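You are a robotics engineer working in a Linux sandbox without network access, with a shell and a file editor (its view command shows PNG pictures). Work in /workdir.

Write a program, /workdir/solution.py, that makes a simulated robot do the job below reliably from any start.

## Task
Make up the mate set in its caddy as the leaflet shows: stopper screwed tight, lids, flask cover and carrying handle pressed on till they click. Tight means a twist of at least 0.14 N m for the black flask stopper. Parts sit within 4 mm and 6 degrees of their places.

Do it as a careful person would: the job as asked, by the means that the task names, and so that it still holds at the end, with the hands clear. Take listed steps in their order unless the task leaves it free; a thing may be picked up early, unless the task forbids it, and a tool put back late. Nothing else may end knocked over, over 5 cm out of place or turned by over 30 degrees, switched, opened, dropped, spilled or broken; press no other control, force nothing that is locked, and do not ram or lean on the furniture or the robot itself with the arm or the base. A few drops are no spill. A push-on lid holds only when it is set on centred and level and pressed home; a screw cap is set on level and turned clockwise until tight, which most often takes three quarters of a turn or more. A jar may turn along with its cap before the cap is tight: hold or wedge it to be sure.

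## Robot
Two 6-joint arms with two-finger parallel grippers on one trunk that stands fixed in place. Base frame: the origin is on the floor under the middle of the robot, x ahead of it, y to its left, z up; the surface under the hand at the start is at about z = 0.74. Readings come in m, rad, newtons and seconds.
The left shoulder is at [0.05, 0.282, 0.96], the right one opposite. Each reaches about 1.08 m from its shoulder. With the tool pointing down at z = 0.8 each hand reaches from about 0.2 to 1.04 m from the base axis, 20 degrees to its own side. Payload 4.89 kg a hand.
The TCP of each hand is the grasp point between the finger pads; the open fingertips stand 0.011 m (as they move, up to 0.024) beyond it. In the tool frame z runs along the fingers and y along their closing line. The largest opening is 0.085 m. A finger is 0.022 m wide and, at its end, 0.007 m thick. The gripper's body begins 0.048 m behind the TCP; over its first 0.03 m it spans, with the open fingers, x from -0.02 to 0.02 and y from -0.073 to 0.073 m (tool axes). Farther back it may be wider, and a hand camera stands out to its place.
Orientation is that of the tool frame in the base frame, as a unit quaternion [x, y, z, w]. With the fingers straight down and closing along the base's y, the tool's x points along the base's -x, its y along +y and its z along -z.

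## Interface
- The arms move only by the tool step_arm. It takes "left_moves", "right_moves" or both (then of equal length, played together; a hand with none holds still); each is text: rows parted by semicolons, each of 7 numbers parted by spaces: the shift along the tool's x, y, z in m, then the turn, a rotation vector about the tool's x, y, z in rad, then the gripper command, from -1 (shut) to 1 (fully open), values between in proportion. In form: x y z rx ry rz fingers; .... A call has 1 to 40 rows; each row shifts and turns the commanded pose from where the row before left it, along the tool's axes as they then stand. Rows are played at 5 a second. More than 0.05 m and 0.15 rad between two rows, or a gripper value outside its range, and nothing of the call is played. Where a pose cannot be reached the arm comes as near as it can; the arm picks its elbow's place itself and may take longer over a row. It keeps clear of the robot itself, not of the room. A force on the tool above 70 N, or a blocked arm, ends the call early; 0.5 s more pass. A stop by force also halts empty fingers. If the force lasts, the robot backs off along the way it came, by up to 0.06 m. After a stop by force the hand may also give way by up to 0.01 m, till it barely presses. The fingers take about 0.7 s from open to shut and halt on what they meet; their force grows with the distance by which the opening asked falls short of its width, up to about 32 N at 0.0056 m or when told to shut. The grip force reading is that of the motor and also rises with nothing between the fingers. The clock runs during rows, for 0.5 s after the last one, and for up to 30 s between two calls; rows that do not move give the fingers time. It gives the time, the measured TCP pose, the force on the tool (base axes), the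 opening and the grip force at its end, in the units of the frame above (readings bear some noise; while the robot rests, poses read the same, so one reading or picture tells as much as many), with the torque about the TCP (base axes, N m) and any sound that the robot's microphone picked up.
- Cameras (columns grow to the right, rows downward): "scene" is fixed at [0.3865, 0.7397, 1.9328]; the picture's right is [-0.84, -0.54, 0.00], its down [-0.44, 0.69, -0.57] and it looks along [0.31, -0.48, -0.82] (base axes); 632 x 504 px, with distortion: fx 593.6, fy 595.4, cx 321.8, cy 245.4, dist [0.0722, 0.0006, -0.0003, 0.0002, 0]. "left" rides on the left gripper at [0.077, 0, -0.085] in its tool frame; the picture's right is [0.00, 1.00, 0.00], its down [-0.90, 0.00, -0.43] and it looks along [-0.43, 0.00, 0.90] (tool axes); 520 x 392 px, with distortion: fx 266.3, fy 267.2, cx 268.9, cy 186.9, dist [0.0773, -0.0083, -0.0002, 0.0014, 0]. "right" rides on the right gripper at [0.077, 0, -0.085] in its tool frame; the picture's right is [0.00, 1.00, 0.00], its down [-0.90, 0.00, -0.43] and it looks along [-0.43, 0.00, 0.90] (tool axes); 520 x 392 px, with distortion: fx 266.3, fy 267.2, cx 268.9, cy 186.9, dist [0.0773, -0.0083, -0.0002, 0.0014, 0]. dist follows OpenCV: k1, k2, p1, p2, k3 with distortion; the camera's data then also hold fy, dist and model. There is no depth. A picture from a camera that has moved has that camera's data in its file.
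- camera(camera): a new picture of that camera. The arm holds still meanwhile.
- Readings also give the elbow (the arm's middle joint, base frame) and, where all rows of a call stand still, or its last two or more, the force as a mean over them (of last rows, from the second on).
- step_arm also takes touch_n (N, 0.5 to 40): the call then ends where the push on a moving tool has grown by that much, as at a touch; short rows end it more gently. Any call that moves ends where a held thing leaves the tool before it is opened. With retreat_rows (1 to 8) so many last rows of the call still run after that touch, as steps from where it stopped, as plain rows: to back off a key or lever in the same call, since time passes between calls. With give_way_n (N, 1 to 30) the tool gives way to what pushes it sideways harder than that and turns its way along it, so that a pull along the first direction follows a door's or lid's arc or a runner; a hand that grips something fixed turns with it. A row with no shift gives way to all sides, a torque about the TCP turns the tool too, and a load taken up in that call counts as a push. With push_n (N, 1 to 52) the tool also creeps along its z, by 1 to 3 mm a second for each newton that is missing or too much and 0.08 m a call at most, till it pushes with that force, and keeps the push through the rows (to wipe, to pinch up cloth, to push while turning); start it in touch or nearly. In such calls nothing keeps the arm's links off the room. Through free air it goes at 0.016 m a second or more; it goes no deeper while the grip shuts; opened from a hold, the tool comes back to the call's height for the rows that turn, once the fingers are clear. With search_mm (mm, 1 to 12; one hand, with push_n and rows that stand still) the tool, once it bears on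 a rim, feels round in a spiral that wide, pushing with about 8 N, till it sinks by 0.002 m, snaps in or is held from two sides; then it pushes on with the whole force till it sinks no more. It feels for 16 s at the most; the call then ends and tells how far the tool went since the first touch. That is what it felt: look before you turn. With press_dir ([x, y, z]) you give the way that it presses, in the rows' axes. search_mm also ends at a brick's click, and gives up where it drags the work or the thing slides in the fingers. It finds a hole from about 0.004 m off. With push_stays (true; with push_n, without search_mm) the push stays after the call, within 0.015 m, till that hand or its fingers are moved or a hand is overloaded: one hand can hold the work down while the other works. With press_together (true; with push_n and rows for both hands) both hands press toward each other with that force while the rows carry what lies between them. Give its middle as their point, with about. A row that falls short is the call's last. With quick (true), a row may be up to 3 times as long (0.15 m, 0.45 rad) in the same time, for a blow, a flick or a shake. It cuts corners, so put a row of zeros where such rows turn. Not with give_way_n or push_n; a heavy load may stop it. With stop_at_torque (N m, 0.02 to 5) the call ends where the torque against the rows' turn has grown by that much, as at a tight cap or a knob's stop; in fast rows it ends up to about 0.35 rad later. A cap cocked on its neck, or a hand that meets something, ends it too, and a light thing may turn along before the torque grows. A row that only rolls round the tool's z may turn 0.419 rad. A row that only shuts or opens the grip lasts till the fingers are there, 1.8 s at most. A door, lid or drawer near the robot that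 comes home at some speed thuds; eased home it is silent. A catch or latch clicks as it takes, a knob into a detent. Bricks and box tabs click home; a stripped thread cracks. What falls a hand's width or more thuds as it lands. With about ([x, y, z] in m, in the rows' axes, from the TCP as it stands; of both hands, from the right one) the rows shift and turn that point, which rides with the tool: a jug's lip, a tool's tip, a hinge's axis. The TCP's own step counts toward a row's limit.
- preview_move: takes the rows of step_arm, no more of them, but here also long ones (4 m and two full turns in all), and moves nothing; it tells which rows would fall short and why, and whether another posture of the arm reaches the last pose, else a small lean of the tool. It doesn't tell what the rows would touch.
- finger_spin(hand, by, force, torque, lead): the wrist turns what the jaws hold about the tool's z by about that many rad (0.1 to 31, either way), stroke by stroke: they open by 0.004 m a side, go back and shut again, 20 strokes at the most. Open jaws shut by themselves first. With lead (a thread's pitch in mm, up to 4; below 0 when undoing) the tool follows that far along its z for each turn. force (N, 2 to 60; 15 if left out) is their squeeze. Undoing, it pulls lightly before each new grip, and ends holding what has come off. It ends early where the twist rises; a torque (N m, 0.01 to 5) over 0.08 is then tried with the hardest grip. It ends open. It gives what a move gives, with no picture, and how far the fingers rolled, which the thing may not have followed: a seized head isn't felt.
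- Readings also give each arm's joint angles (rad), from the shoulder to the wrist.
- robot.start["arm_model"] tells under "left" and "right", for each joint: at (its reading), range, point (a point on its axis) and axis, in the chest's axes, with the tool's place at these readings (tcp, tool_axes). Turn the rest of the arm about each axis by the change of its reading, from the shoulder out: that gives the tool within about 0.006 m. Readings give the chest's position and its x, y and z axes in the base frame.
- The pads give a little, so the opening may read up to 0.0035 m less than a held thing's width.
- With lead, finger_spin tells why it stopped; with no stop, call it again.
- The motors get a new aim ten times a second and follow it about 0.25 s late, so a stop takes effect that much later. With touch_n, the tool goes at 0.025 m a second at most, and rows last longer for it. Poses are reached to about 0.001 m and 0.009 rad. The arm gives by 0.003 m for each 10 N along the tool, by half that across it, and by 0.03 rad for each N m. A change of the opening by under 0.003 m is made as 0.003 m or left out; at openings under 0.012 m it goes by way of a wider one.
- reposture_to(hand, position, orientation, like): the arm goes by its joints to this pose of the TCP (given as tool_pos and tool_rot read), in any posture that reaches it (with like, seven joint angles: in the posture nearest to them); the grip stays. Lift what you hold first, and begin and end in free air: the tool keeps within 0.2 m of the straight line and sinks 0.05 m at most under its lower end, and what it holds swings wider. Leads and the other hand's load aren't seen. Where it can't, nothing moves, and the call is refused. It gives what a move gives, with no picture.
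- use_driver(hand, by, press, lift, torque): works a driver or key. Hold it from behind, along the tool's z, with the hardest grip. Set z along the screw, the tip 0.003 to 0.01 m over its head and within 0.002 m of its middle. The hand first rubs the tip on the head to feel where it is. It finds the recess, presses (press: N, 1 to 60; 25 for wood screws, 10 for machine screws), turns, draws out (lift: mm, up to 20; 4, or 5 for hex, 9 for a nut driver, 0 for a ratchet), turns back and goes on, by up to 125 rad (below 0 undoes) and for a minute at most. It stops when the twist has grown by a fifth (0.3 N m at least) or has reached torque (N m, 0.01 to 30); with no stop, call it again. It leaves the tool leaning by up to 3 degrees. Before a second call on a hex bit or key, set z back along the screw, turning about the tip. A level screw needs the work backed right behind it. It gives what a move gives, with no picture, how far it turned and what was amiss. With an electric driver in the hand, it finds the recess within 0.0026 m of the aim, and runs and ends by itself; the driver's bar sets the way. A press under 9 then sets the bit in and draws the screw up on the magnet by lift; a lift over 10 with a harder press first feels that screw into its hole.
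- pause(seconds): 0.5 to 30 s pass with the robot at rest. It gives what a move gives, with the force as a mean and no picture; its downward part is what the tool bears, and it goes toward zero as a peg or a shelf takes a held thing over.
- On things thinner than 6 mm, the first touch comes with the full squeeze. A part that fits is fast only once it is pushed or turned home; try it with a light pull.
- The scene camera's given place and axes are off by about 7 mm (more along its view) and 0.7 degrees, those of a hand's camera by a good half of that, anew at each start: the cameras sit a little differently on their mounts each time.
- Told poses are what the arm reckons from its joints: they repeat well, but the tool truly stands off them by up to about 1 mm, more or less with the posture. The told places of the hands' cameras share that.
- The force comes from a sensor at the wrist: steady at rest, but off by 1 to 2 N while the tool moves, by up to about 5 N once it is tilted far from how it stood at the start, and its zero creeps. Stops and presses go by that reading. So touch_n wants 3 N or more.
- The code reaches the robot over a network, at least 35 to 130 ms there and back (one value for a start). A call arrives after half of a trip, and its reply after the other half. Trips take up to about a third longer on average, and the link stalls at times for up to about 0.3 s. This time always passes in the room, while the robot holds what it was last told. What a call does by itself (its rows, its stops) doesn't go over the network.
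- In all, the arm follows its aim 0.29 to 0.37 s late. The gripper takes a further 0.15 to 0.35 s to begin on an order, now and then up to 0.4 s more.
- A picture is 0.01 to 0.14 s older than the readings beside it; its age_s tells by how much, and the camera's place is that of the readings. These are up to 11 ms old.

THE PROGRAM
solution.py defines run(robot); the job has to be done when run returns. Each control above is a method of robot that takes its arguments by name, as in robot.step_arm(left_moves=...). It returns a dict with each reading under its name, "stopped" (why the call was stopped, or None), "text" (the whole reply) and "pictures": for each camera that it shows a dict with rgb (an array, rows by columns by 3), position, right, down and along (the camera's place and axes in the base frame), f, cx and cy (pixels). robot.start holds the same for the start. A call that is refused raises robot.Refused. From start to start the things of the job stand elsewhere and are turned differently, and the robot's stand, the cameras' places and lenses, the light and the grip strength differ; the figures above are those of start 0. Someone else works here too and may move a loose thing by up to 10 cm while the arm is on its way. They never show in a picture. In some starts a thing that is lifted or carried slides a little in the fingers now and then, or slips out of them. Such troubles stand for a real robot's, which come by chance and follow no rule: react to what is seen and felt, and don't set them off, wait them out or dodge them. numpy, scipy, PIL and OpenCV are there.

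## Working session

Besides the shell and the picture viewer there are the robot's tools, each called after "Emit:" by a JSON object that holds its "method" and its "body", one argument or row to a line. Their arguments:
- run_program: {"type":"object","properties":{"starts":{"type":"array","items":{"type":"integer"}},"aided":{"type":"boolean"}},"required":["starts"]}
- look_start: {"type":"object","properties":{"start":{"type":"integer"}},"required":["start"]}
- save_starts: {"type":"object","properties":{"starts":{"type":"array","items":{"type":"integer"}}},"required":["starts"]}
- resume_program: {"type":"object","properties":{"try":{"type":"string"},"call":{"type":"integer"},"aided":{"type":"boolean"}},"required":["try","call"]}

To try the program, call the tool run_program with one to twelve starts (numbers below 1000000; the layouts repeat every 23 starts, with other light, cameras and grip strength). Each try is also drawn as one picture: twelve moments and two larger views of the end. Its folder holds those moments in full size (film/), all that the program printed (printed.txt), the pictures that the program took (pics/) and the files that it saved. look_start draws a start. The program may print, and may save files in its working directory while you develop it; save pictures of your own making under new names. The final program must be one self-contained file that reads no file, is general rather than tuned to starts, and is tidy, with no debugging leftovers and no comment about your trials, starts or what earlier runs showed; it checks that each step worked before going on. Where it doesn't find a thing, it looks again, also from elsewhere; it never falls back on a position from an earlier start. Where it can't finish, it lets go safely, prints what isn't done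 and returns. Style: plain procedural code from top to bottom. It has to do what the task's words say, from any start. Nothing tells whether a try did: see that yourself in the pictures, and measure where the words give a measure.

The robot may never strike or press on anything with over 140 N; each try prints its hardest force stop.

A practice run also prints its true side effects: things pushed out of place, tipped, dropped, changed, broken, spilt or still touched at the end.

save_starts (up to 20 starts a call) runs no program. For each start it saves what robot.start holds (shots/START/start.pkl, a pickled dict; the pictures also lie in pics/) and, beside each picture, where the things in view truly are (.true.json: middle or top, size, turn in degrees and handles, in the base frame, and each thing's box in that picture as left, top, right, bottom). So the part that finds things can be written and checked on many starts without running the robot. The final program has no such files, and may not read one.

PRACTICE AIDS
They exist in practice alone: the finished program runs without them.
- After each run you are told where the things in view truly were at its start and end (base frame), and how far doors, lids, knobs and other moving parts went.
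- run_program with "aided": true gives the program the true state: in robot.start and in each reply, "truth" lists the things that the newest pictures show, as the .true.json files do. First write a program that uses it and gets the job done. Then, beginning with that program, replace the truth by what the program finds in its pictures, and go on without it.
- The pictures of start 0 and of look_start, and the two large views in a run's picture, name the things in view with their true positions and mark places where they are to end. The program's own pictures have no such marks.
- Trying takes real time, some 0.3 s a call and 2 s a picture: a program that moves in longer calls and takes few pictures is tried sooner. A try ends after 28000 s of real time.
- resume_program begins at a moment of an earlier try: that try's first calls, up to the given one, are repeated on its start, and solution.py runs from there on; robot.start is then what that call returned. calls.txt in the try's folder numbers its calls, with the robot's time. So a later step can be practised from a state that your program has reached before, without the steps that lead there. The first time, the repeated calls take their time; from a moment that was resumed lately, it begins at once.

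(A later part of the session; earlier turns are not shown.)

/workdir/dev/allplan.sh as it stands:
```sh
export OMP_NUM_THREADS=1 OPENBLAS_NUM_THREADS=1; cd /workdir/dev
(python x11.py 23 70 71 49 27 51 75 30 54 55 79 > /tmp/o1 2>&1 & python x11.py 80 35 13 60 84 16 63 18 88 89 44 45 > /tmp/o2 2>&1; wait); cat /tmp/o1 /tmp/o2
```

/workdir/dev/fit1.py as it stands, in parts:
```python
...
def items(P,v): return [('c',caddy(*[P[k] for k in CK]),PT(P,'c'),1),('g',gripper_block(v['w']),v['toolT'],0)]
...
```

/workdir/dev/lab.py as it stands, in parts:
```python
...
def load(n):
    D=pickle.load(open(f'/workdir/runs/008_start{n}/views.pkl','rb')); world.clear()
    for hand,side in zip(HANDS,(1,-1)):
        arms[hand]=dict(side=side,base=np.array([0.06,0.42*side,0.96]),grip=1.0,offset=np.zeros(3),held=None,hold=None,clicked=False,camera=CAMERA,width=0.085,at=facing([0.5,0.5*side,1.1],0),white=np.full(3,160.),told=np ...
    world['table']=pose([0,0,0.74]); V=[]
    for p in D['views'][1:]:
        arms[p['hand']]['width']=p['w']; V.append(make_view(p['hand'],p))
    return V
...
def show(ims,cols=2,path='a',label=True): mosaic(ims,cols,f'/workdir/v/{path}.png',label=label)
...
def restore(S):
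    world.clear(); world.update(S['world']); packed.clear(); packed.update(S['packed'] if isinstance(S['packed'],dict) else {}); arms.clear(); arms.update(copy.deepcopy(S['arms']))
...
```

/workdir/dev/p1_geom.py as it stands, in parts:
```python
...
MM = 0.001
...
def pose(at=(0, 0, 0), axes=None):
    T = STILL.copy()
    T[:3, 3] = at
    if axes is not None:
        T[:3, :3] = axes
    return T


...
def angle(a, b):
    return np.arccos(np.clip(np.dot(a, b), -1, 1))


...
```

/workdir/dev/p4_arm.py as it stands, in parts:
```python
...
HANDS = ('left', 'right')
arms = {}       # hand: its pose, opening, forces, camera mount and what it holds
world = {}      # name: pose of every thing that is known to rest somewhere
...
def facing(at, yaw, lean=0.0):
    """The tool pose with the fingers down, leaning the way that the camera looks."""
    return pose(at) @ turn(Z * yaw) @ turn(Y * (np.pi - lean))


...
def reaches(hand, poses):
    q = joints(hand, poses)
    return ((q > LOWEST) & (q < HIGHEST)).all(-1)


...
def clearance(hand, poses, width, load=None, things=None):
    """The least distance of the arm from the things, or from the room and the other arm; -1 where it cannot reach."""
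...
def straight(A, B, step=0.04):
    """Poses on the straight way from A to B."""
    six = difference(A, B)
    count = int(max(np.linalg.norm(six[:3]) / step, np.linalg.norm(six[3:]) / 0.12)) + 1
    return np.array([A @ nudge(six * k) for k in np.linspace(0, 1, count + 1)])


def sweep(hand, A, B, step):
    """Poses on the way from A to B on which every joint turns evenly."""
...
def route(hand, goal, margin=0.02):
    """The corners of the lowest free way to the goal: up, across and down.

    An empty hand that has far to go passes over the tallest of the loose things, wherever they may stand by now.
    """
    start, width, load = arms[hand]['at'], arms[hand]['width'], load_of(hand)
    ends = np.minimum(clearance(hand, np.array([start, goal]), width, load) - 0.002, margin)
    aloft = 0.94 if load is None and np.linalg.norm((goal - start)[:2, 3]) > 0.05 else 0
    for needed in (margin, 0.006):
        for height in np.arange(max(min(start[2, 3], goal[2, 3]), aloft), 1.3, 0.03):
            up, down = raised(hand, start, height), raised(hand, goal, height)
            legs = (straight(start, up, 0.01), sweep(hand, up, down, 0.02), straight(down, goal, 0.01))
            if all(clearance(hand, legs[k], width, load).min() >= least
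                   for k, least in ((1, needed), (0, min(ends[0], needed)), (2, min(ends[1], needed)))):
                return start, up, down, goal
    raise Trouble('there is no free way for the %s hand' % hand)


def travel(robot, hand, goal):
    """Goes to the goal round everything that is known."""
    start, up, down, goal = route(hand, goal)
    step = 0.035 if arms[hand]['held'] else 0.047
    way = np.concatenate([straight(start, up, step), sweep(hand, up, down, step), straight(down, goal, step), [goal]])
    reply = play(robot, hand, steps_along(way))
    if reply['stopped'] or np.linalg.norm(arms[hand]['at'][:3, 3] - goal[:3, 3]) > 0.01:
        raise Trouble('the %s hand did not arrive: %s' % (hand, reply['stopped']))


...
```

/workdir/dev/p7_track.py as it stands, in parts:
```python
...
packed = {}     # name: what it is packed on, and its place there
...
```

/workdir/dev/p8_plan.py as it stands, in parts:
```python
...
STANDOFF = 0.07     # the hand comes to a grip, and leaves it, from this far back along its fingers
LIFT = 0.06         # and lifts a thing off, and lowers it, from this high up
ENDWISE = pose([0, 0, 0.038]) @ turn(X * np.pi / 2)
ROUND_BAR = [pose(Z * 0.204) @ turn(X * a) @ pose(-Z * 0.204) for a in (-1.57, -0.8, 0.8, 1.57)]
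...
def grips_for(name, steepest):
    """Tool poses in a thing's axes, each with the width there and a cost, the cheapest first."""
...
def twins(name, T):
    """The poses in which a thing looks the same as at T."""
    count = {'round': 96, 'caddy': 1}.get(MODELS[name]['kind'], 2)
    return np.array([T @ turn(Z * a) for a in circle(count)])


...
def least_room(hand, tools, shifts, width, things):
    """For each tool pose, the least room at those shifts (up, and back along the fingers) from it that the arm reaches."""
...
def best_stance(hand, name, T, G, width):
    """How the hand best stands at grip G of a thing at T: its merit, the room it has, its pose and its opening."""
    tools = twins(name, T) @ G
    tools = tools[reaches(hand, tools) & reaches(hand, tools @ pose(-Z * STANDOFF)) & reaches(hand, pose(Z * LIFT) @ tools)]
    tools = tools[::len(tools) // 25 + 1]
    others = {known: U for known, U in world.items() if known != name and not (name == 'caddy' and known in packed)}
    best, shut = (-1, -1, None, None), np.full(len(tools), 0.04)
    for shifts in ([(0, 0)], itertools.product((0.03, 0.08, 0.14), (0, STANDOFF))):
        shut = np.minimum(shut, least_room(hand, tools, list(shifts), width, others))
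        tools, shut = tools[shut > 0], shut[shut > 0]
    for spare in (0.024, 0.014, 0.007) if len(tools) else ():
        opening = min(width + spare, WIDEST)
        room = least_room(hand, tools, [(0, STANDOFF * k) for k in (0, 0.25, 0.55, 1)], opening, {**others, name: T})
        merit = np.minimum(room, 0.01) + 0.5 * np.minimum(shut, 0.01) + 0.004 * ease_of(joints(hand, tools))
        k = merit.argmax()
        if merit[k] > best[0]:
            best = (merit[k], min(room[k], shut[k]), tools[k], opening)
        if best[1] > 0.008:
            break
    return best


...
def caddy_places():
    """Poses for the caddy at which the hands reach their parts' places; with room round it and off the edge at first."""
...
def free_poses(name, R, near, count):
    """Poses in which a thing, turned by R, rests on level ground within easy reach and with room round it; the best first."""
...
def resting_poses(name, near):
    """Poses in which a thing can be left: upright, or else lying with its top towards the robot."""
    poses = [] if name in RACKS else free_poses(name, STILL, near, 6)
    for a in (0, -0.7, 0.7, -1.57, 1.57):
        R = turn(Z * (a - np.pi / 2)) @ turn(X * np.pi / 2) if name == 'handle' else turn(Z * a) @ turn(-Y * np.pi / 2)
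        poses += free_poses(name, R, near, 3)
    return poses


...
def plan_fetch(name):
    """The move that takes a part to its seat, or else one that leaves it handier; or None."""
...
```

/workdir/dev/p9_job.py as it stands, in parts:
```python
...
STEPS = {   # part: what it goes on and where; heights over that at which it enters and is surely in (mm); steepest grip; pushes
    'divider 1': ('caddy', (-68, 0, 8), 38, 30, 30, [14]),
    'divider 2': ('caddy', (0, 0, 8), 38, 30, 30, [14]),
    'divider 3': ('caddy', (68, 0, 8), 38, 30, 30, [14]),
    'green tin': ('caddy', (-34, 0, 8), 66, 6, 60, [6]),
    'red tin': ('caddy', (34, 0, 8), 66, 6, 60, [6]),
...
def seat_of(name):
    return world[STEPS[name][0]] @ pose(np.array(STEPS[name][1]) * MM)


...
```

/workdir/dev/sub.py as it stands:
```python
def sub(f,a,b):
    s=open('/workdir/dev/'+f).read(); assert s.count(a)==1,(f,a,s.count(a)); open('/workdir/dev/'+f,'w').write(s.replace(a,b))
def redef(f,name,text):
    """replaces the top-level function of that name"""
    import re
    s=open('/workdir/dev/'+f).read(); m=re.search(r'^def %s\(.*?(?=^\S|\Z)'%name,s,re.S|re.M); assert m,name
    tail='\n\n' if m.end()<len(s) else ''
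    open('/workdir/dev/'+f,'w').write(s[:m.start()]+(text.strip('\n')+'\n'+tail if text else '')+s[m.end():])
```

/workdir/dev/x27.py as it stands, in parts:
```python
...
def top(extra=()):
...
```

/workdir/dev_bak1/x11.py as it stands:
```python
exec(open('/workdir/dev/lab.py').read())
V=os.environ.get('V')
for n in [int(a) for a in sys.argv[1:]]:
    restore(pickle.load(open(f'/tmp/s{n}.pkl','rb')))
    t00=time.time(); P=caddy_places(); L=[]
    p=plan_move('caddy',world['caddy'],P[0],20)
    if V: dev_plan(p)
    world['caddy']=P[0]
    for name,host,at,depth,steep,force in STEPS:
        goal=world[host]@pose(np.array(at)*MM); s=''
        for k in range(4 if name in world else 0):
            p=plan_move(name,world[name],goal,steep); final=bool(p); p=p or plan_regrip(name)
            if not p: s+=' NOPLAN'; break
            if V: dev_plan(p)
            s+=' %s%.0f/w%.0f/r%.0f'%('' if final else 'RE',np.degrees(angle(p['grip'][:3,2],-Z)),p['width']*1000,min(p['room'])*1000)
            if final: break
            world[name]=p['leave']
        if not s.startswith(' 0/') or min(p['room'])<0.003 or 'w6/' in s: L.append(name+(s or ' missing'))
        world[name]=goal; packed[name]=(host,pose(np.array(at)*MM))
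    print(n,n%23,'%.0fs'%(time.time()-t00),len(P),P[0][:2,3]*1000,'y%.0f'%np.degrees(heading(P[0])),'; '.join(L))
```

View /workdir/v/a.png

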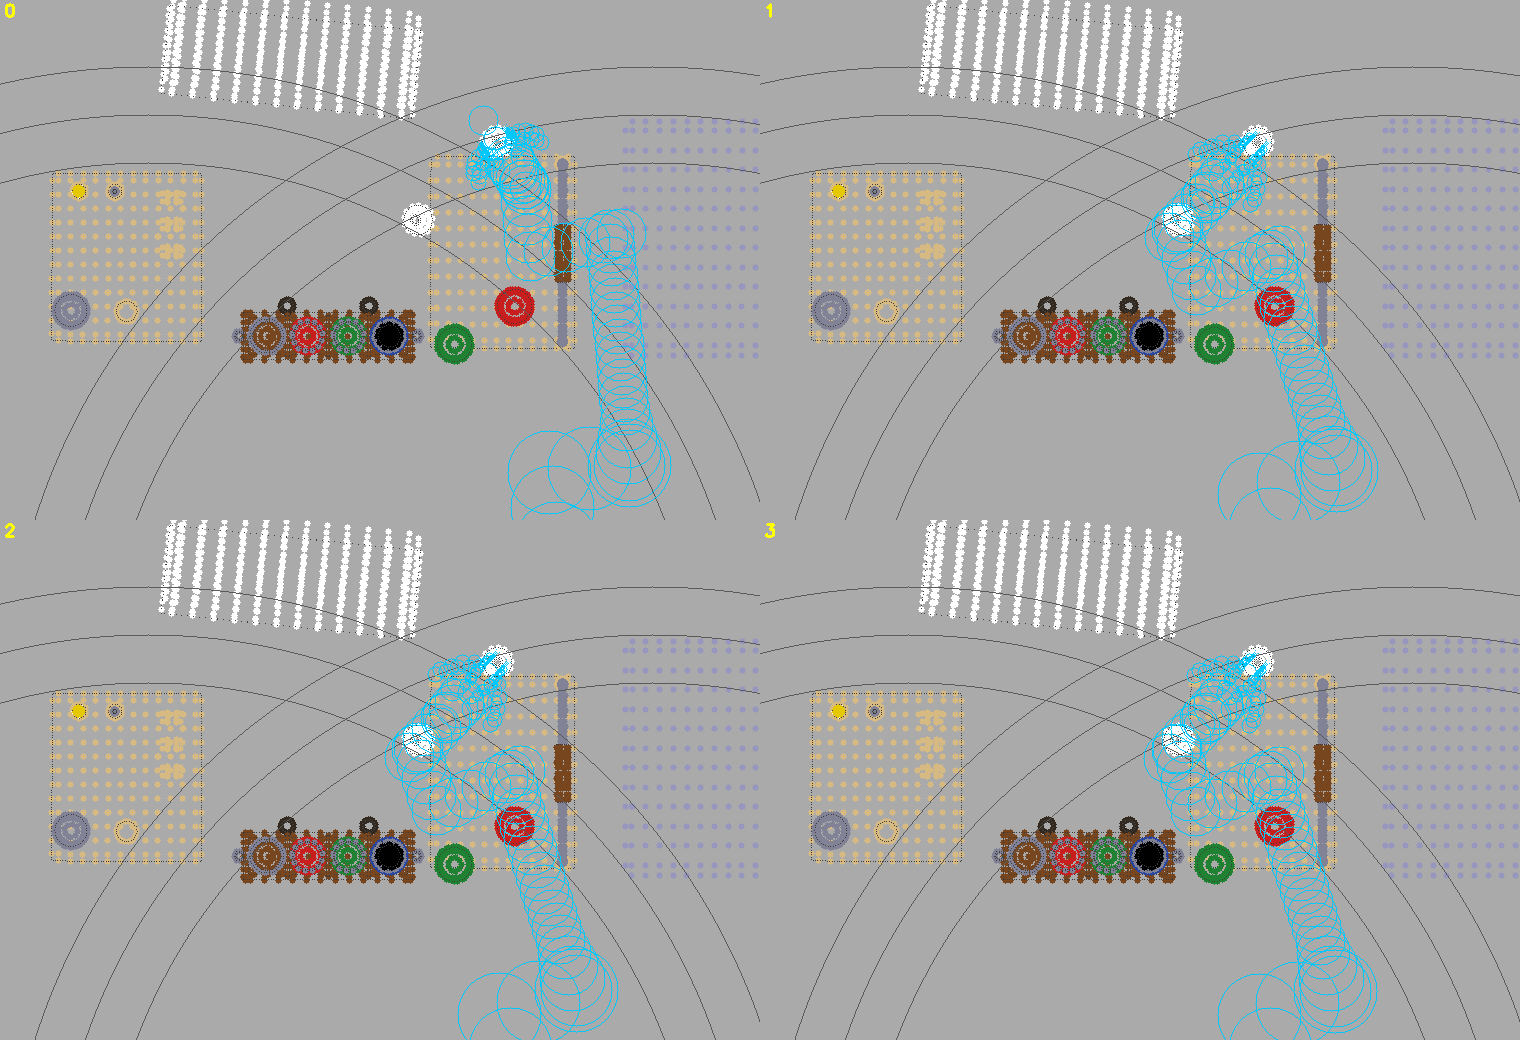

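```bash
cd /workdir/dev; export OMP_NUM_THREADS=1 OPENBLAS_NUM_THREADS=1; cat > /tmp/a.py <<'EOF'
exec(open('/workdir/dev/x27.py').read().split("if __name__")[0])
ims=[]
for n,name in ((51,'pourer 1'),(71,'green tin'),(80,'pourer 2'),(23,'pourer 1')):
  for moved in (0,1):
    restore(pickle.load(open(f'/tmp/s{n}.pkl','rb')))
    for h in HANDS: arms[h]['at']=facing([0.5,0.5*arms[h]['side'],1.1],0)
    if moved: world['caddy']=caddy_places()[0]
    if n==71 and moved: del world['red tin']
    res=[]
    for G,w,c in grips_for(name,150):
        tools=twins(name,world[name])@G; tools=tools[reaches('right',tools)]
        others={k:U for k,U in world.items() if k!=name}
        if len(tools):
            r=least_room('right',tools,[(0,0),(0.03,0),(0.08,0),(0.14,0),(0,0.07),(0.03,0.07),(0.08,0.07)],w+0.007,others); k=r.argmax(); res.append((r[k],len(res),tools[k],w,G))
    res.sort(reverse=True)
    for r,_,t,w,G in res[:3]:
        who=min(others,key=lambda o:least_room('right',t[None],[(0,0),(0.03,0),(0.08,0),(0.14,0),(0,0.07),(0.03,0.07),(0.08,0.07)],w+0.007,{o:others[o]})[0])
        print(n,moved,'%.1f'%(r*1000),who,'lean %.0f pitch %.0f'%(np.degrees(angle(t[:3,2],-Z)),np.degrees(angle(G[:3,2],-Z))),w,reaches('right',pose(Z*LIFT)@t),best_stance('right',name,world[name],G,w)[1])
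    if n in (51,71): ims.append(top([('right',res[0][2],res[0][3])]))
show(ims,2)
EOF
python /tmp/a.py
```

```text
51 0 -20.2 red tin lean 45 pitch 45 0.0176 True -1
51 0 -20.2 red tin lean 45 pitch 45 0.0176 True -1
51 0 -20.3 handle lean 40 pitch 40 0.0176 True -1
51 1 -20.2 red tin lean 45 pitch 45 0.0176 True -1
51 1 -20.2 red tin lean 45 pitch 45 0.0176 True -1
51 1 -20.3 handle lean 40 pitch 40 0.0176 True -1
71 0 -0.1 table lean 41 pitch 115 0.055200000000000006 True -8.977825729739042e-05
71 0 -0.7 table lean 44 pitch 120 0.055200000000000006 True -1
71 0 -2.9 table lean 49 pitch 125 0.055200000000000006 True -1
71 1 -0.1 table lean 41 pitch 115 0.055200000000000006 True -8.977825729739042e-05
71 1 -0.7 table lean 44 pitch 120 0.055200000000000006 True -1
71 1 -2.9 table lean 49 pitch 125 0.055200000000000006 True -1
80 0 12.5 right board lean 56 pitch 75 0.0176 True 0.002335776257501119
80 0 12.3 right board lean 45 pitch 65 0.0176 True 0.0022955367204355627
80 0 12.3 right board lean 50 pitch 70 0.0176 True 0.002295089171478335
80 1 12.5 right board lean 56 pitch 75 0.0176 True 0.002335776257501119
80 1 12.3 right board lean 45 pitch 65 0.0176 True 0.0022955367204355627
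80 1 12.3 right board lean 50 pitch 70 0.0176 True 0.002295089171478335
23 0 12.2 red tin lean 47 pitch 60 0.0176 True 0.002337115498254081
23 0 12.2 red tin lean 47 pitch 60 0.0176 True 0.002337115498254081
23 0 11.3 handle lean 41 pitch 55 0.0176 True 0.0024195090653293706
23 1 12.2 red tin lean 47 pitch 60 0.0176 True 0.002337115498254081
23 1 12.2 red tin lean 47 pitch 60 0.0176 True 0.002337115498254081
23 1 11.3 handle lean 41 pitch 55 0.0176 True 0.0024195090653293706
```

View /workdir/v/a.png

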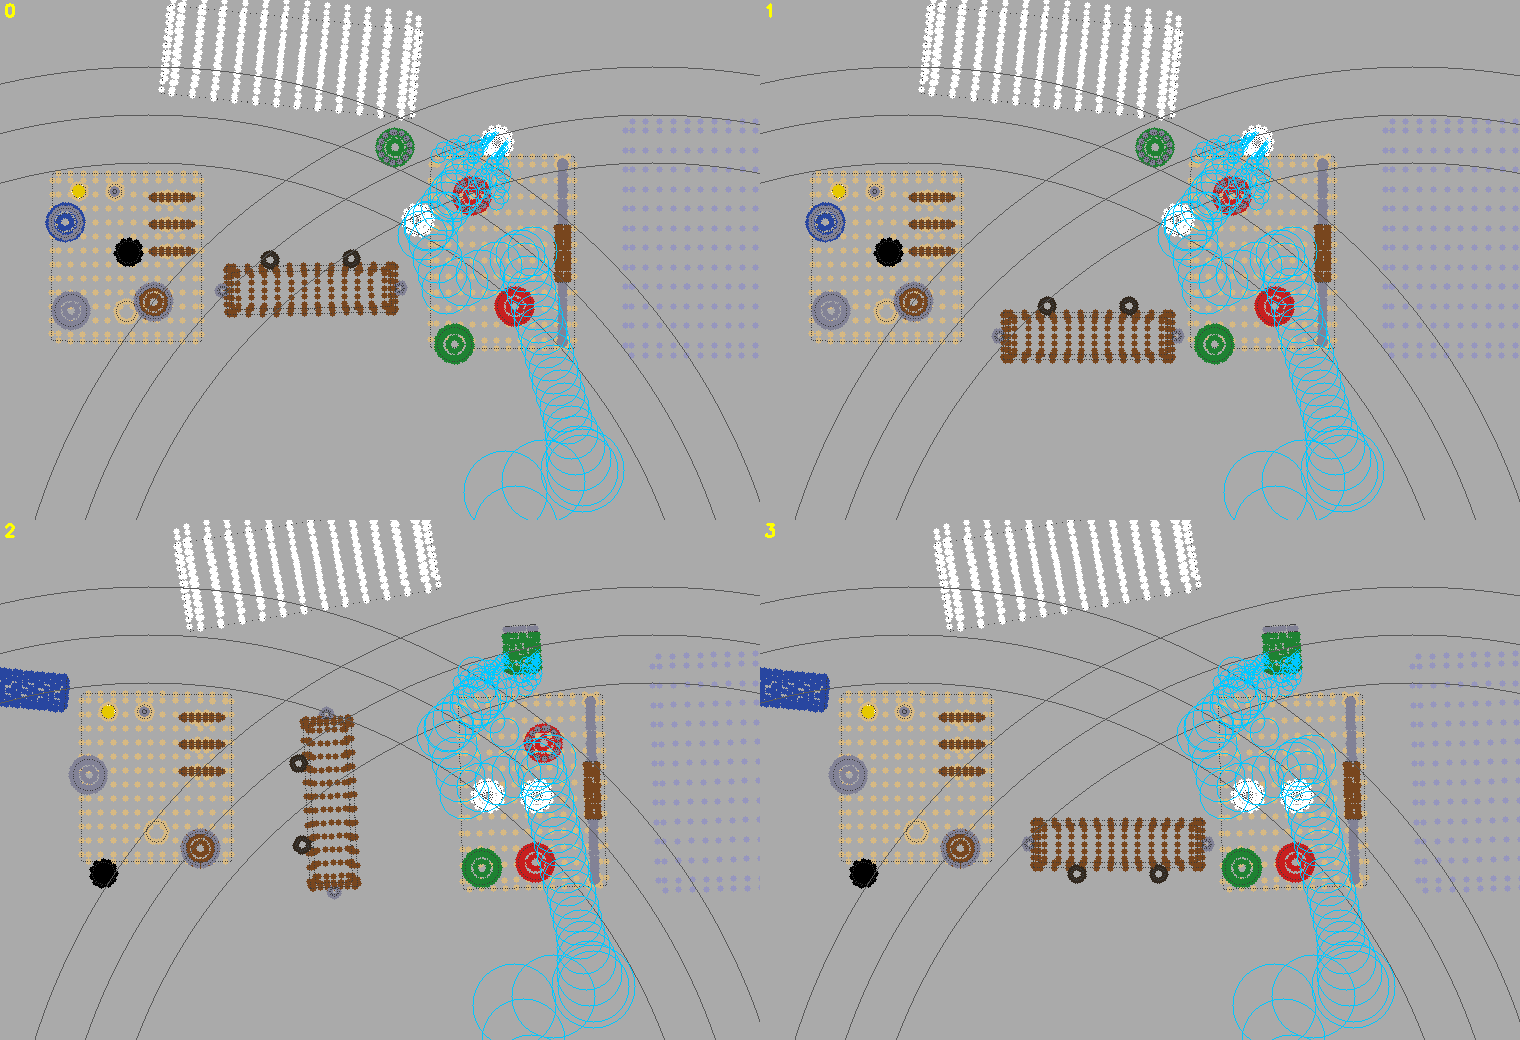

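```bash
cd /workdir/dev; export OMP_NUM_THREADS=1 OPENBLAS_NUM_THREADS=1; python - <<'EOF'
exec(open('/workdir/dev/sub.py').read())
sub('p8_plan.py','''with its top towards the robot."""''','''with its top towards the robot; at need from 0.012 m up."""''')
sub('p8_plan.py',"""        poses += free_poses(name, R, near, 3)
    return poses
""","""        poses += free_poses(name, R, near, 3)
    return poses + [pose(Z * 0.012) @ T for T in poses if T[2, 2] < 0.5]
""")
sub('p4_arm.py',"for needed in (margin, 0.006):","for needed in (margin, 0.008, 0):")
sub('p4_arm.py',"                return start, up, down, goal\n","                return start, up, down, goal, min(needed, *ends) < 0.008\n")
sub('p4_arm.py',"up, across and down.\n","up, across and down; and whether it is narrow.\n")
sub('p4_arm.py',"""    start, up, down, goal = route(hand, goal)
    step = 0.035 if arms[hand]['held'] else 0.047
    way = np.concatenate([straight(start, up, step), sweep(hand, up, down, step), straight(down, goal, step), [goal]])
""","""    start, up, down, goal, narrow = route(hand, goal)
    step = 0.035 if arms[hand]['held'] else 0.047
    rise, rests = (0.02, 2) if narrow else (step, 1)
    way = np.concatenate([straight(start, up, rise), [up] * rests, sweep(hand, up, down, step), [down] * rests,
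                          straight(down, goal, rise), [goal]])
""")
EOF
python x11.py 51 71 23 35 18
```

```text
51 16s 90 [690. 120.] y90 green tin l30/w55/r1; screw r z841 az45 n15; pourer 1 l[handle]47/w20/r2>T90 r20/w18/r4; handle l90/w20/r7
71 30s 356 [710.  70.] y-90 green tin r[handle]90/w20/r3>T90 r115/w55/r7>T90 r35/w55/r1; flask l60/w55/r3; screw l z841 az-45 n15; handle l90/w20/r4
23 13s 424 [740.  50.] y99 green tin r35/w55/r1; screw l z848 az-21 n15; pourer 1 r55/w18/r2>T0 r0/w18/r6
35 9s 285 [710.  80.] y99 stopper l25/w40/r4; screw l z848 az-21 n15
18 7s 575 [740.  30.] y90 divider 1 l0/w6/r12; red tin r30/w55/r6; screw l z848 az-30 n15; pourer 1 r20/w18/r4; red lid NOROUTE-in r0/w57/r2
```

```bash
cd /workdir/dev; export OMP_NUM_THREADS=1 OPENBLAS_NUM_THREADS=1; cat > /tmp/a.py <<'EOF'
exec(open('/workdir/dev/x27.py').read().split("if __name__")[0])
restore(pickle.load(open('/tmp/s18.pkl','rb')))
for h in HANDS: arms[h]['at']=facing([0.5,0.5*arms[h]['side'],1.1],0)
world['caddy']=caddy_places()[0]
name='red lid'
for k in STEPS:
    if k==name: break
    world[k]=seat_of(k); packed[k]=(STEPS[k][0],pose(np.array(STEPS[k][1])*MM))
p=plan_fetch(name); t=world[name]@p['take']; print(p['room'],p['opening'])
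P=np.array([pose(Z*h)@t for h in np.arange(0,0.3,0.01)])
for w in (p['width'],p['opening']): print(clearance('right',P,w,None,{'handle':world['handle']})*1000)
EOF
python /tmp/a.py
```

```text
(np.float64(0.0015835207957087937), np.float64(0.0034978124252267764)) 0.0808
[12.5 12.5 12.4 12.4 12.4 12.4 12.4  7.7  1.6 -0.4  2.8  0.9  4.   2.3  5.2  8.4 11.2 16.9 22.6 23.8 25.4 28.  33.2 40.  40.  40.  40.  40.  40.  40. ]
[12.5 12.5 12.4 12.4 12.4 12.4 12.4  7.7  1.6 -0.4 -0.4 -1.1 -2.1 -1.2  1.5  3.8 10.1 16.1 16.5 18.4 20.6 26.2 33.7 40.  40.  40.  40.  40.  40.  40. ]
```

```bash
cd /workdir/dev; export OMP_NUM_THREADS=1 OPENBLAS_NUM_THREADS=1; python - <<'EOF'
exec(open('/workdir/dev/sub.py').read())
sub('p8_plan.py',"""    for shifts in ([(0, 0)], itertools.product((0.03, 0.08, 0.14), (0, STANDOFF))):
        shut = np.minimum(shut, least_room(hand, tools, list(shifts), width, others))
""","""    for shifts in ([(0, 0)], [(0.03, 0), (0.07, 0)], [(0.05, 0), (0.1, 0), (0.13, 0), (0.17, 0)]):
        shut = np.minimum(shut, least_room(hand, tools, shifts, width, others))
""")
sub('p8_plan.py',"[(0, STANDOFF * k) for k in (0, 0.25, 0.55, 1)], opening","WAY_IN, opening")
sub('p8_plan.py',"ENDWISE = ","WAY_IN = [(0, STANDOFF * k) for k in (0, 0.25, 0.55, 1)] + [(up, STANDOFF) for up in (0.025, 0.05, 0.08, 0.12)]\nENDWISE = ")
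EOF
bash allplan.sh
```

```text
23 11s 424 [740.  50.] y99 green tin r35/w55/r1; screw l z848 az-21 n15; pourer 1 r55/w18/r2>T0 r0/w18/r6
70 6s 233 [740. -40.] y-107 red tin r35/w55/r1; flask l25/w55/r11; screw l z848 az-17 n15
71 33s 356 [710.  70.] y-90 green tin r[handle]90/w20/r3>T90 r115/w55/r7>T90 r35/w55/r1; flask l60/w55/r3; screw l z841 az-45 n15; handle l90/w20/r4
49 9s 101 [740. -50.] y73 screw r z841 az28 n15; pourer 2 r45/w18/r3>T0 r0/w18/r6
27 9s 63 [690. 130.] y90 screw r z841 az45 n15; pourer 2 r40/w18/r3>T0 r0/w18/r6
51 18s 90 [690. 120.] y90 green tin l30/w55/r1; screw r z841 az45 n15; pourer 1 l[handle]47/w20/r2>T90 r20/w18/r4; handle l90/w20/r7
75 14s 363 [740. -40.] y73 green tin r30/w55/r1; stopper l115/w28/r1>T90 l55/w40/r8>T0 l0/w40/r9; screw r z841 az43 n15
30 8s 121 [690. 120.] y90 green tin l50/w55/r1; screw r z841 az45 n15
54 7s 326 [740. -40.] y-107 screw l z848 az-17 n15
55 8s 314 [740. -50.] y73 screw r z841 az28 n15; pourer 1 r30/w18/r3>T0 r0/w18/r6
79 15s 76 [740. -40.] y-107 red tin r70/w55/r5>T0 r0/w55/r5; flask l25/w55/r9; stopper l40/w40/r7>T0 l0/w40/r9; screw l z848 az-17 n15; pourer 1 r50/w18/r3>T0 r0/w18/r6
80 14s 368 [740.  50.] y-81 green tin r130/w55/r6>T90 l30/w55/r1; flask l25/w55/r11; screw l z841 az-36 n15; pourer 2 r60/w18/r2>T0 r0/w18/r6
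35 9s 285 [710.  80.] y99 stopper l25/w40/r4; screw l z848 az-21 n15
13 8s 97 [690. 120.] y90 screw r z848 az15 n15
60 9s 225 [720.  90.] y-73 green tin l20/w55/r2; red tin r40/w55/r7; stopper l45/w40/r7>T0 l0/w40/r9; screw l z841 az-28 n15
84 8s 162 [740. -30.] y81 green tin r35/w55/r1; screw r z841 az36 n15
16 7s 179 [720. -70.] y73 divider 1 l0/w6/r12; divider 2 l0/w6/r12; red tin r35/w55/r9; screw r z841 az43 n15
63 9s 307 [740. -20.] y-99 red tin r30/w55/r1; screw r z848 az21 n15; pourer 1 r30/w18/r3>T0 r0/w18/r6
18 8s 575 [740.  30.] y90 divider 1 l0/w6/r12; red tin r30/w55/r6; screw l z848 az-30 n15; pourer 1 r20/w18/r4
88 10s 182 [740. -50.] y-107 screw l z848 az-17 n15; pourer 1 r40/w18/r3>T0 r0/w18/r6; pourer 2 r50/w18/r3>T0 r0/w18/r6
89 13s 280 [730.  80.] y-73 red tin r50/w55/r11>T0 l0/w55/r5; flask l110/w55/r10>T90 l40/w55/r6; screw l z841 az-28 n15
44 10s 342 [740.  50.] y99 red tin r40/w55/r8; flask l25/w55/r7; stopper l25/w40/r4; screw l z848 az-21 n15
45 12s 90 [700. 120.] y-90 flask l25/w55/r10; stopper l70/w40/r6>T0 l0/w40/r9; screw r z848 az30 n15; pourer 1 l50/w18/r3>T0 l0/w18/r6; pourer 2 r20/w18/r4
```

```bash
cd /workdir/dev; export OMP_NUM_THREADS=1 OPENBLAS_NUM_THREADS=1; grep -n -A14 "==== red lid\|==== handle\|==== pourer 1" ../runs/011_start16/log.txt | cut -c1-220 | head -90; grep -n "pressed\|touch (" ../runs/016_start54/log.txt | cut -c1-150 | head -60
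```

```text
234:==== pourer 1 call 187 t 357
235-plan pourer 1 right pitch 0 lean 0/0 roll 0/-44 open 42/42 room 5.4/5.4 to [687.9 -94.5 817. ]
236-#191 pic right
237-  near pourer 1 [ 0.2 -0.   0.2] [ 0.2  0.1 -0. ] n75 e92 w90 c91
238-#193 t373 step r {'touch_n': 6} F [-0.2 -0.2  0.5] M [ 2. -2.  3.] w41.9 
239-#194 pic right
240-  near pourer 1 [-0.1 -0.1  0.4] [-0.   0.1 -0. ] n139 e87 w84 c81
241-width 17.3 17.6
242-grip off [-0.2 -0.9  0.2 -1.6 -4.  -1.3]
243-#197 pic right
244-  near pourer 1 [ 0.5 -0.  -1.3] [-0.   0.5  0. ] n49 e83 w82 c59
245-#199 pic right
246-  near pourer 1 [ 0.1 -0.  -0.2] [-0.  0.  0.] n49 e81 w76 c49
247-  far caddy [2.9 1.7 0.2] [-0.  -0.  -0.2] n155 e66 w64 c79
248-  near green tin [0.2 1.3 0.2] [-0.  0.  0.] n146 e68 w65 c57
--
318:==== red lid call 251 t 503
319-plan red lid right pitch 0 lean 0/0 roll 33/-38 open 81/81 room 8.1/2.9 to [687.7 -24.7 812.7]
320-#255 pic right
321-  near red lid [0.  0.3 0.1] [-0. -0. -0.] n77 e70 w63 c94
322-#257 t519 step r {'touch_n': 6} F [ 0.3 -0.5  0.5] M [6. 7. 2.] w81.6 
323-#258 pic right
324-  near red lid [-0.  -0.   0.2] [-0. -0. -0.] n154 e70 w60 c88
325-width 57.0 56.8
326-grip off [-0.   0.2  0.2  1.9 -4.   0.2]
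327-#261 pic right
328-  near red lid [-0.3 -0.1 -0.3] [ 0.  -0.9  0. ] n73 e81 w78 c79
329-#263 pic right
330-  near red lid [ 0.1 -0.  -0. ] [0.  0.1 0. ] n73 e86 w81 c91
331-  far caddy [2.9 2.7 0.1] [ 0.  -0.  -0.3] n153 e63 w49 c71
332-  near red tin [ 0.2 -0.5  0.1] [ 0.   0.  -0.1] n102 e58 w52 c59
--
452:==== handle call 353 t 676
453-plan handle right pitch 0 lean 0/0 roll -14/-71 open 44/44 room 12.1/11.6 to [688.8 -60.3 758.3]
454-#357 pic right
455-  near handle [-1.3  0.5  0. ] [0.  0.  0.1] n134 e77 w40 c76
456-#359 t691 step r {'touch_n': 6} F [ 0.2 -0.7  1.2] M [12.  4.  3.] w44.2 
457-#360 pic right
458-  near handle [0.  0.  0.2] [ 0.  0. -0.] n238 e75 w37 c79
459-width 19.5 19.8
460-grip off [ 0.  -0.1  0.3  1.4 -0.3 -2. ]
461-#363 pic right
462-  near handle [ 1.3  0.  -0.6] [0.  1.1 0. ] n73 e62 w43 c75
463-#365 pic right
464-  near handle [-1.1 -0.   0.4] [-0.  -0.6  0.1] n71 e66 w41 c77
465-  near caddy [ 1.  -0.7  0. ] [-0.  -0.  -0.2] n215 e66 w52 c82
466-#368 pic right
75:touch (0, 0) -0.3 [ 0.5 -0.2 -0.4  1.  -0.9  3.5]
77:pressed 14 -0.4
103:touch (0, 0) 11.7 [ 0.1 -0.1 11.7  0.5  1.5 -1.3]
105:pressed 14 4.1
161:touch (0, 0) 50.1 [-0.6  0.6 50.1  2.8 -0.7 -1.8]
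163:touch (0, 1) 50.1 [ 0.6  0.4 50.1 -0.2 -1.3 -0.9]
165:touch (0, -1) 50.1 [-0.2 -1.5 50.1 -1.6  0.1 -2.3]
167:touch (1.3, 0) 50.1 [ 1.7  0.1 50.1  0.3 -2.2  8. ]
169:touch (-1.3, 0) 50.1 [-1.2  0.6 50.1 -0.2 -1.3 -0.9]
171:touch (1.4, 1.8) 50.1 [ 0.1  1.8 50.1 -0.1  8.9 -2.1]
173:touch (-1.4, -1.8) 50.1 [-1.1 -2.4 50.1  1.2  0.5 -2. ]
175:touch (1.4, -1.8) 49.9 [ 1.7 -1.4 49.9  1.2  0.5 -2. ]
177:touch (-1.4, 1.8) 50.2 [-1.9  1.3 50.2 -0.2 -1.3 -0.9]
179:touch (0, 3) 50.4 [-0.   3.1 50.4 -8.4 -0.7  6.9]
181:touch (0, -3) 50.3 [ 0.4 -2.5 50.3  2.8 -0.7 -1.8]
281:touch (0, 0) 49.7 [-0.7  0.5 49.7  2.1  0.3  0.1]
283:touch (0, 1) 49.7 [ 0.6  0.1 49.7  2.1  0.3  0.1]
285:touch (0, -1) 50.0 [-0.2 -0.8 50.  -5.4  0.6  1.9]
287:touch (1.3, 0) 50.1 [ 1.4  0.1 50.1 -3.1  2.  -6.7]
289:touch (-1.3, 0) 49.9 [-1.   0.3 49.9  1.8 -7.2 -0.4]
291:touch (1.4, 1.8) 50.1 [ 1.5  1.2 50.1  2.1  0.3  0.1]
293:touch (-1.4, -1.8) 49.8 [-1.6 -1.8 49.8 -2.7  1.   2.3]
295:touch (1.4, -1.8) 49.8 [ 1.8 -2.1 49.8 -1.1 -0.2  2.5]
297:touch (-1.4, 1.8) 49.8 [-2.   2.4 49.8  2.6  0.2 -4.3]
299:touch (0, 3) 49.6 [ 0.1  3.4 49.6  3.3 -0.9  3.1]
301:touch (0, -3) 50.0 [ 0.1 -3.2 50.  -4.5  0.6 -5.2]
403:touch (0, 0) 22.0 [-0.3 -0.1 22.   0.8  1.6 -0.6]
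405:pressed 14 10.3
```

```bash
cd /workdir/dev; grep -h "====\|pressed\|touch (\|snap\|click" ../runs/011_start1[368]/log.txt | cut -c1-130 | awk '/====/{printf "\n%s %s: ", $2,$3; next} /snap/{printf "SNAP "; next} /^touch/{printf "t%s ", $4; next} /pressed/{printf "p%s=%s ", $2,$3}'; echo; sed -n 86,160p ../runs/016_start54/log.txt | cut -c1-200
```

```text
caddy call: 
divider 1: t-0.7 p-0.9= 
divider 2: t37.6 t37.8 t37.9 t-0.4 p-0.6= 
divider 3: t-0.4 p-0.8= 
green tin: t1.3 p1.1= 
red tin: t1.1 p0.9= 
mate call: t0.7 p0.5= 
flask call: t0.3 p0.2= 
pourer 1: t0.5 p-1.3= 
pourer 2: t7.0 t7.3 t8.3 t7.5 t2.3 p0.7= 
stopper call: t5.0 p4.9= 
red lid: t1.7 SNAP p-16.1= 
green lid: t1.7 SNAP p-8.8= 
cover call: t-1.0 SNAP p-12.7= 
straw call: t-3.9 p-2.1= 
brush call: t-0.7 p-0.7= 
handle call: t25.4 t9.0 SNAP p-8.8= 
caddy call: 
divider 1: t1.5 p1.0= 
divider 2: t1.8 p1.6= 
divider 3: t-0.4 p-0.5= 
green tin: t0.9 p0.8= 
red tin: t1.0 p0.3= 
mate call: t1.2 p1.2= 
flask call: t0.8 p0.7= 
pourer 1: t1.9 p0.6= 
pourer 2: t1.3 p-0.6= 
stopper call: t7.8 p7.7= 
red lid: t1.4 SNAP p-4.2= 
green lid: t1.5 SNAP p-7.5= 
cover call: t-0.7 SNAP p-5.2= 
straw call: t-1.1 p-1.2= 
brush call: t-0.2 p-0.3= 
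handle call: t0.3 SNAP p-11.9= 
caddy call: 
divider 1: t1.4 p0.9= 
divider 2: t18.0 p3.7= 
divider 3: t-0.2 p-0.4= 
green tin: t1.3 p1.2= 
red tin: t-4.0 p-28.1= 
mate call: t38.6 p38.2= 
flask call: t75.8 t75.9 t75.5 t75.7 t75.8 t75.6 t75.4 t75.4 t75.5 p75.4= 
pourer 1: t8.1 t8.0 t7.9 t8.0 t8.1 t8.0 t7.9 t7.9 t7.7 p6.7= 
pourer 2: 
#70 t161 step l {'touch_n': 6} F [ 0.5  1.  -0.1] M [-15.   8.   3.] w85.2 
#71 pic left
  near divider 2 [ 0.5  0.  -0.2] [-0.  -0.  -0.3] n140 e84 w74 c95
width 68.9 68.6
grip off [-0.2  0.5 -0.3  8.2 -2.7 -6. ]
#74 pic left
  near divider 2 [-0.2  0.  -0.2] [-0.1 -0.9  0.1] n75 e83 w81 c86
     held est-true [ 0.2 -1.1 -0. ] T1/0
#76 pic left
  near divider 2 [ 0.   0.  -0.1] [-0.1  0.   0.1] n75 e76 w70 c80
     held est-true [-0.  -1.7  0.5] T0/1
  near caddy [ 0.5  0.2 -0.1] [ 0.1 -0.   0.1] n290 e76 w73 c79
#79 pic left
  far divider 2 [-0.2 -0.   1.2] [ 0.   3.5 -0. ] n77 e55 w47 c85
     held est-true [-0.3 -1.7  4.2] T4/1
     host caddy est-true [ 0.5 -1.  -0.1] T0/0
#81 t179 step l {'touch_n': 5} F [ 0.5  0.5 -0.5] M [-7.  6.  0.] w68.9 stop 14: touch
touch (0, 0) 11.7 [ 0.1 -0.1 11.7  0.5  1.5 -1.3]
#82 t180 step l {'push_n': 14} F [-0.4  1.5 14.5] M [ 2. 19.  2.] w68.9 
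pressed 14 4.1
TROUBLE the divider 2 does not go in
#89 pic right
#91 pic right
#93 pic right
#95 pic right
#97 pic right
#99 pic right
  near caddy [-0.   1.8  0. ] [ 0.1 -0.  -0. ] n1328 e78 w76 c88
  near handle [-0.  -0.3  0.7] [0.1 0.1 0. ] n623 e79 w78 c74
  packed divider 1 [0. 0. 0.] [0. 0. 0.] n220 e62 w55 c83
  near divider 3 [ 0.2  0.9 -0. ] [-0.  -0.  -0.6] n86 e74 w62 c90
  near straw [1.  2.3 0. ] [ 0.  0. -0.] n68 e76 w62 c72
  near brush [0.7 1.5 0. ] [0. 0. 0.] n53 e89 w73 c73
  near flask [0.7 2.5 0. ] [ 0.7 -0.   0. ] n183 e82 w76 c90
  near mate [ 0.   0.3 -0. ] [-0.1  0.1  0. ] n156 e84 w79 c83
  near green tin [ 0.4  0.  -0.3] [-0.1 -0.2  0.5] n441 e68 w65 c84
  near red tin [-0.1 -0.   0. ] [-0.  0.  0.] n407 e68 w65 c70
  near green lid [-0.1  0.4 -0.1] [ 0.5 -0.4  1. ] n183 e69 w64 c79
  near red lid [ 0.2 -0.1 -0. ] [-0. -0. -0.] n231 e70 w66 c96
  near stopper [ 0.2  0.1 -0. ] [-0.  0. -0.] n123 e76 w63 c49
  near pourer 1 [-0.1 -0.1 -0.1] [ 0. -0. -0.] n166 e93 w91 c96
  near pourer 2 [-0.1 -0.2 -0.1] [ 0.  0. -0.] n230 e85 w78 c94
  near cover [-0.6 -0.1 -0. ] [ 0.1 -0.   0.1] n83 e77 w68 c73
mount left [ 3.8  4.2  7.5  8.5  6.  -9.8]
mount right [ 4.  -4.6 -3.3 -2.   1.7  9.1]
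  left board [819.5 264.1 764.6] y-3 T0 n341 e74 w71 c73
  right board [ 830.  -369.2  759.2] y-0 T0 n813 e85 w82 c85
  leaflet [1176.2   49.5  859.4] y9 T30 n202 e84 w79 c71
  caddy [730.4 -37.2 768. ] y-107 T0 n1327 e78 w76 c88
  handle [ 830.1 -469.9  861.1] y-0 T0 n626 e79 w78 c74
  divider 1 [760.4  24.5 781.1] y-107 T0 n274 e65 w58 c79
divider 2 MISSING
  divider 3 [915.1 184.4 784.1] y-4 T0 n86 e74 w62 c90
  straw [931.3 279.7 828.3] y-5 T0 n68 e76 w62 c72
  brush [934.7 338.7 810.4] y-2 T0 n53 e89 w73 c73
  flask [867.1 377.8 822.1] y13 T1 n183 e82 w76 c90
  mate [742.7 166.1 792.2] y-3 T0 n156 e84 w79 c83
  green tin [ 943.1 -225.1  784.6] y119 T16 n600 e66 w63 c86
  red tin [ 927.1 -370.5  789.2] y-5 T0 n566 e72 w71 c75
  green lid [ 668.4 -258.4  763.3] y113 T15 n264 e68 w63 c84
  red lid [ 726.1 -390.4  769.2] y-0 T0 n231 e70 w66 c96
  stopper [777.2 273.8 765.4] y-107 T0 n123 e76 w63 c49
  pourer 1 [ 768.1 -290.3  764.1] y1 T0 n241 e91 w90 c96
  pourer 2 [ 824.9 -389.4  764.2] y-106 T0 n315 e82 w78 c94
  cover [673.4 344.2 769.8] y-0 T21 n83 e77 w68 c73
==== divider 2 call 99 t 221
#102 pic left
  far divider 2 [-0.1  0.  -0.6] [ 0.   8.4 -0. ] n72 e46 w40 c79
     held est-true [-0.1 -1.9 11.7] T8/2
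  near caddy [-0.2 -2.2 -0. ] [ 0.1  0.  -0. ] n265 e76 w71 c78
#105 pic left
  far divider 2 [-1.3  0.  -0.5] [ 0.   3.3 -0. ] n74 e44 w43 c79
     held est-true [-0.3 -1.2 12.6] T3/10
     host caddy est-true [ 0.2 -1.4 -0. ] T0/0
#107 t240 step l {'touch_n': 5} F [ 0.4 -0.5  1.4] M [3. 0. 0.] w68.9 stop 3: touch
```

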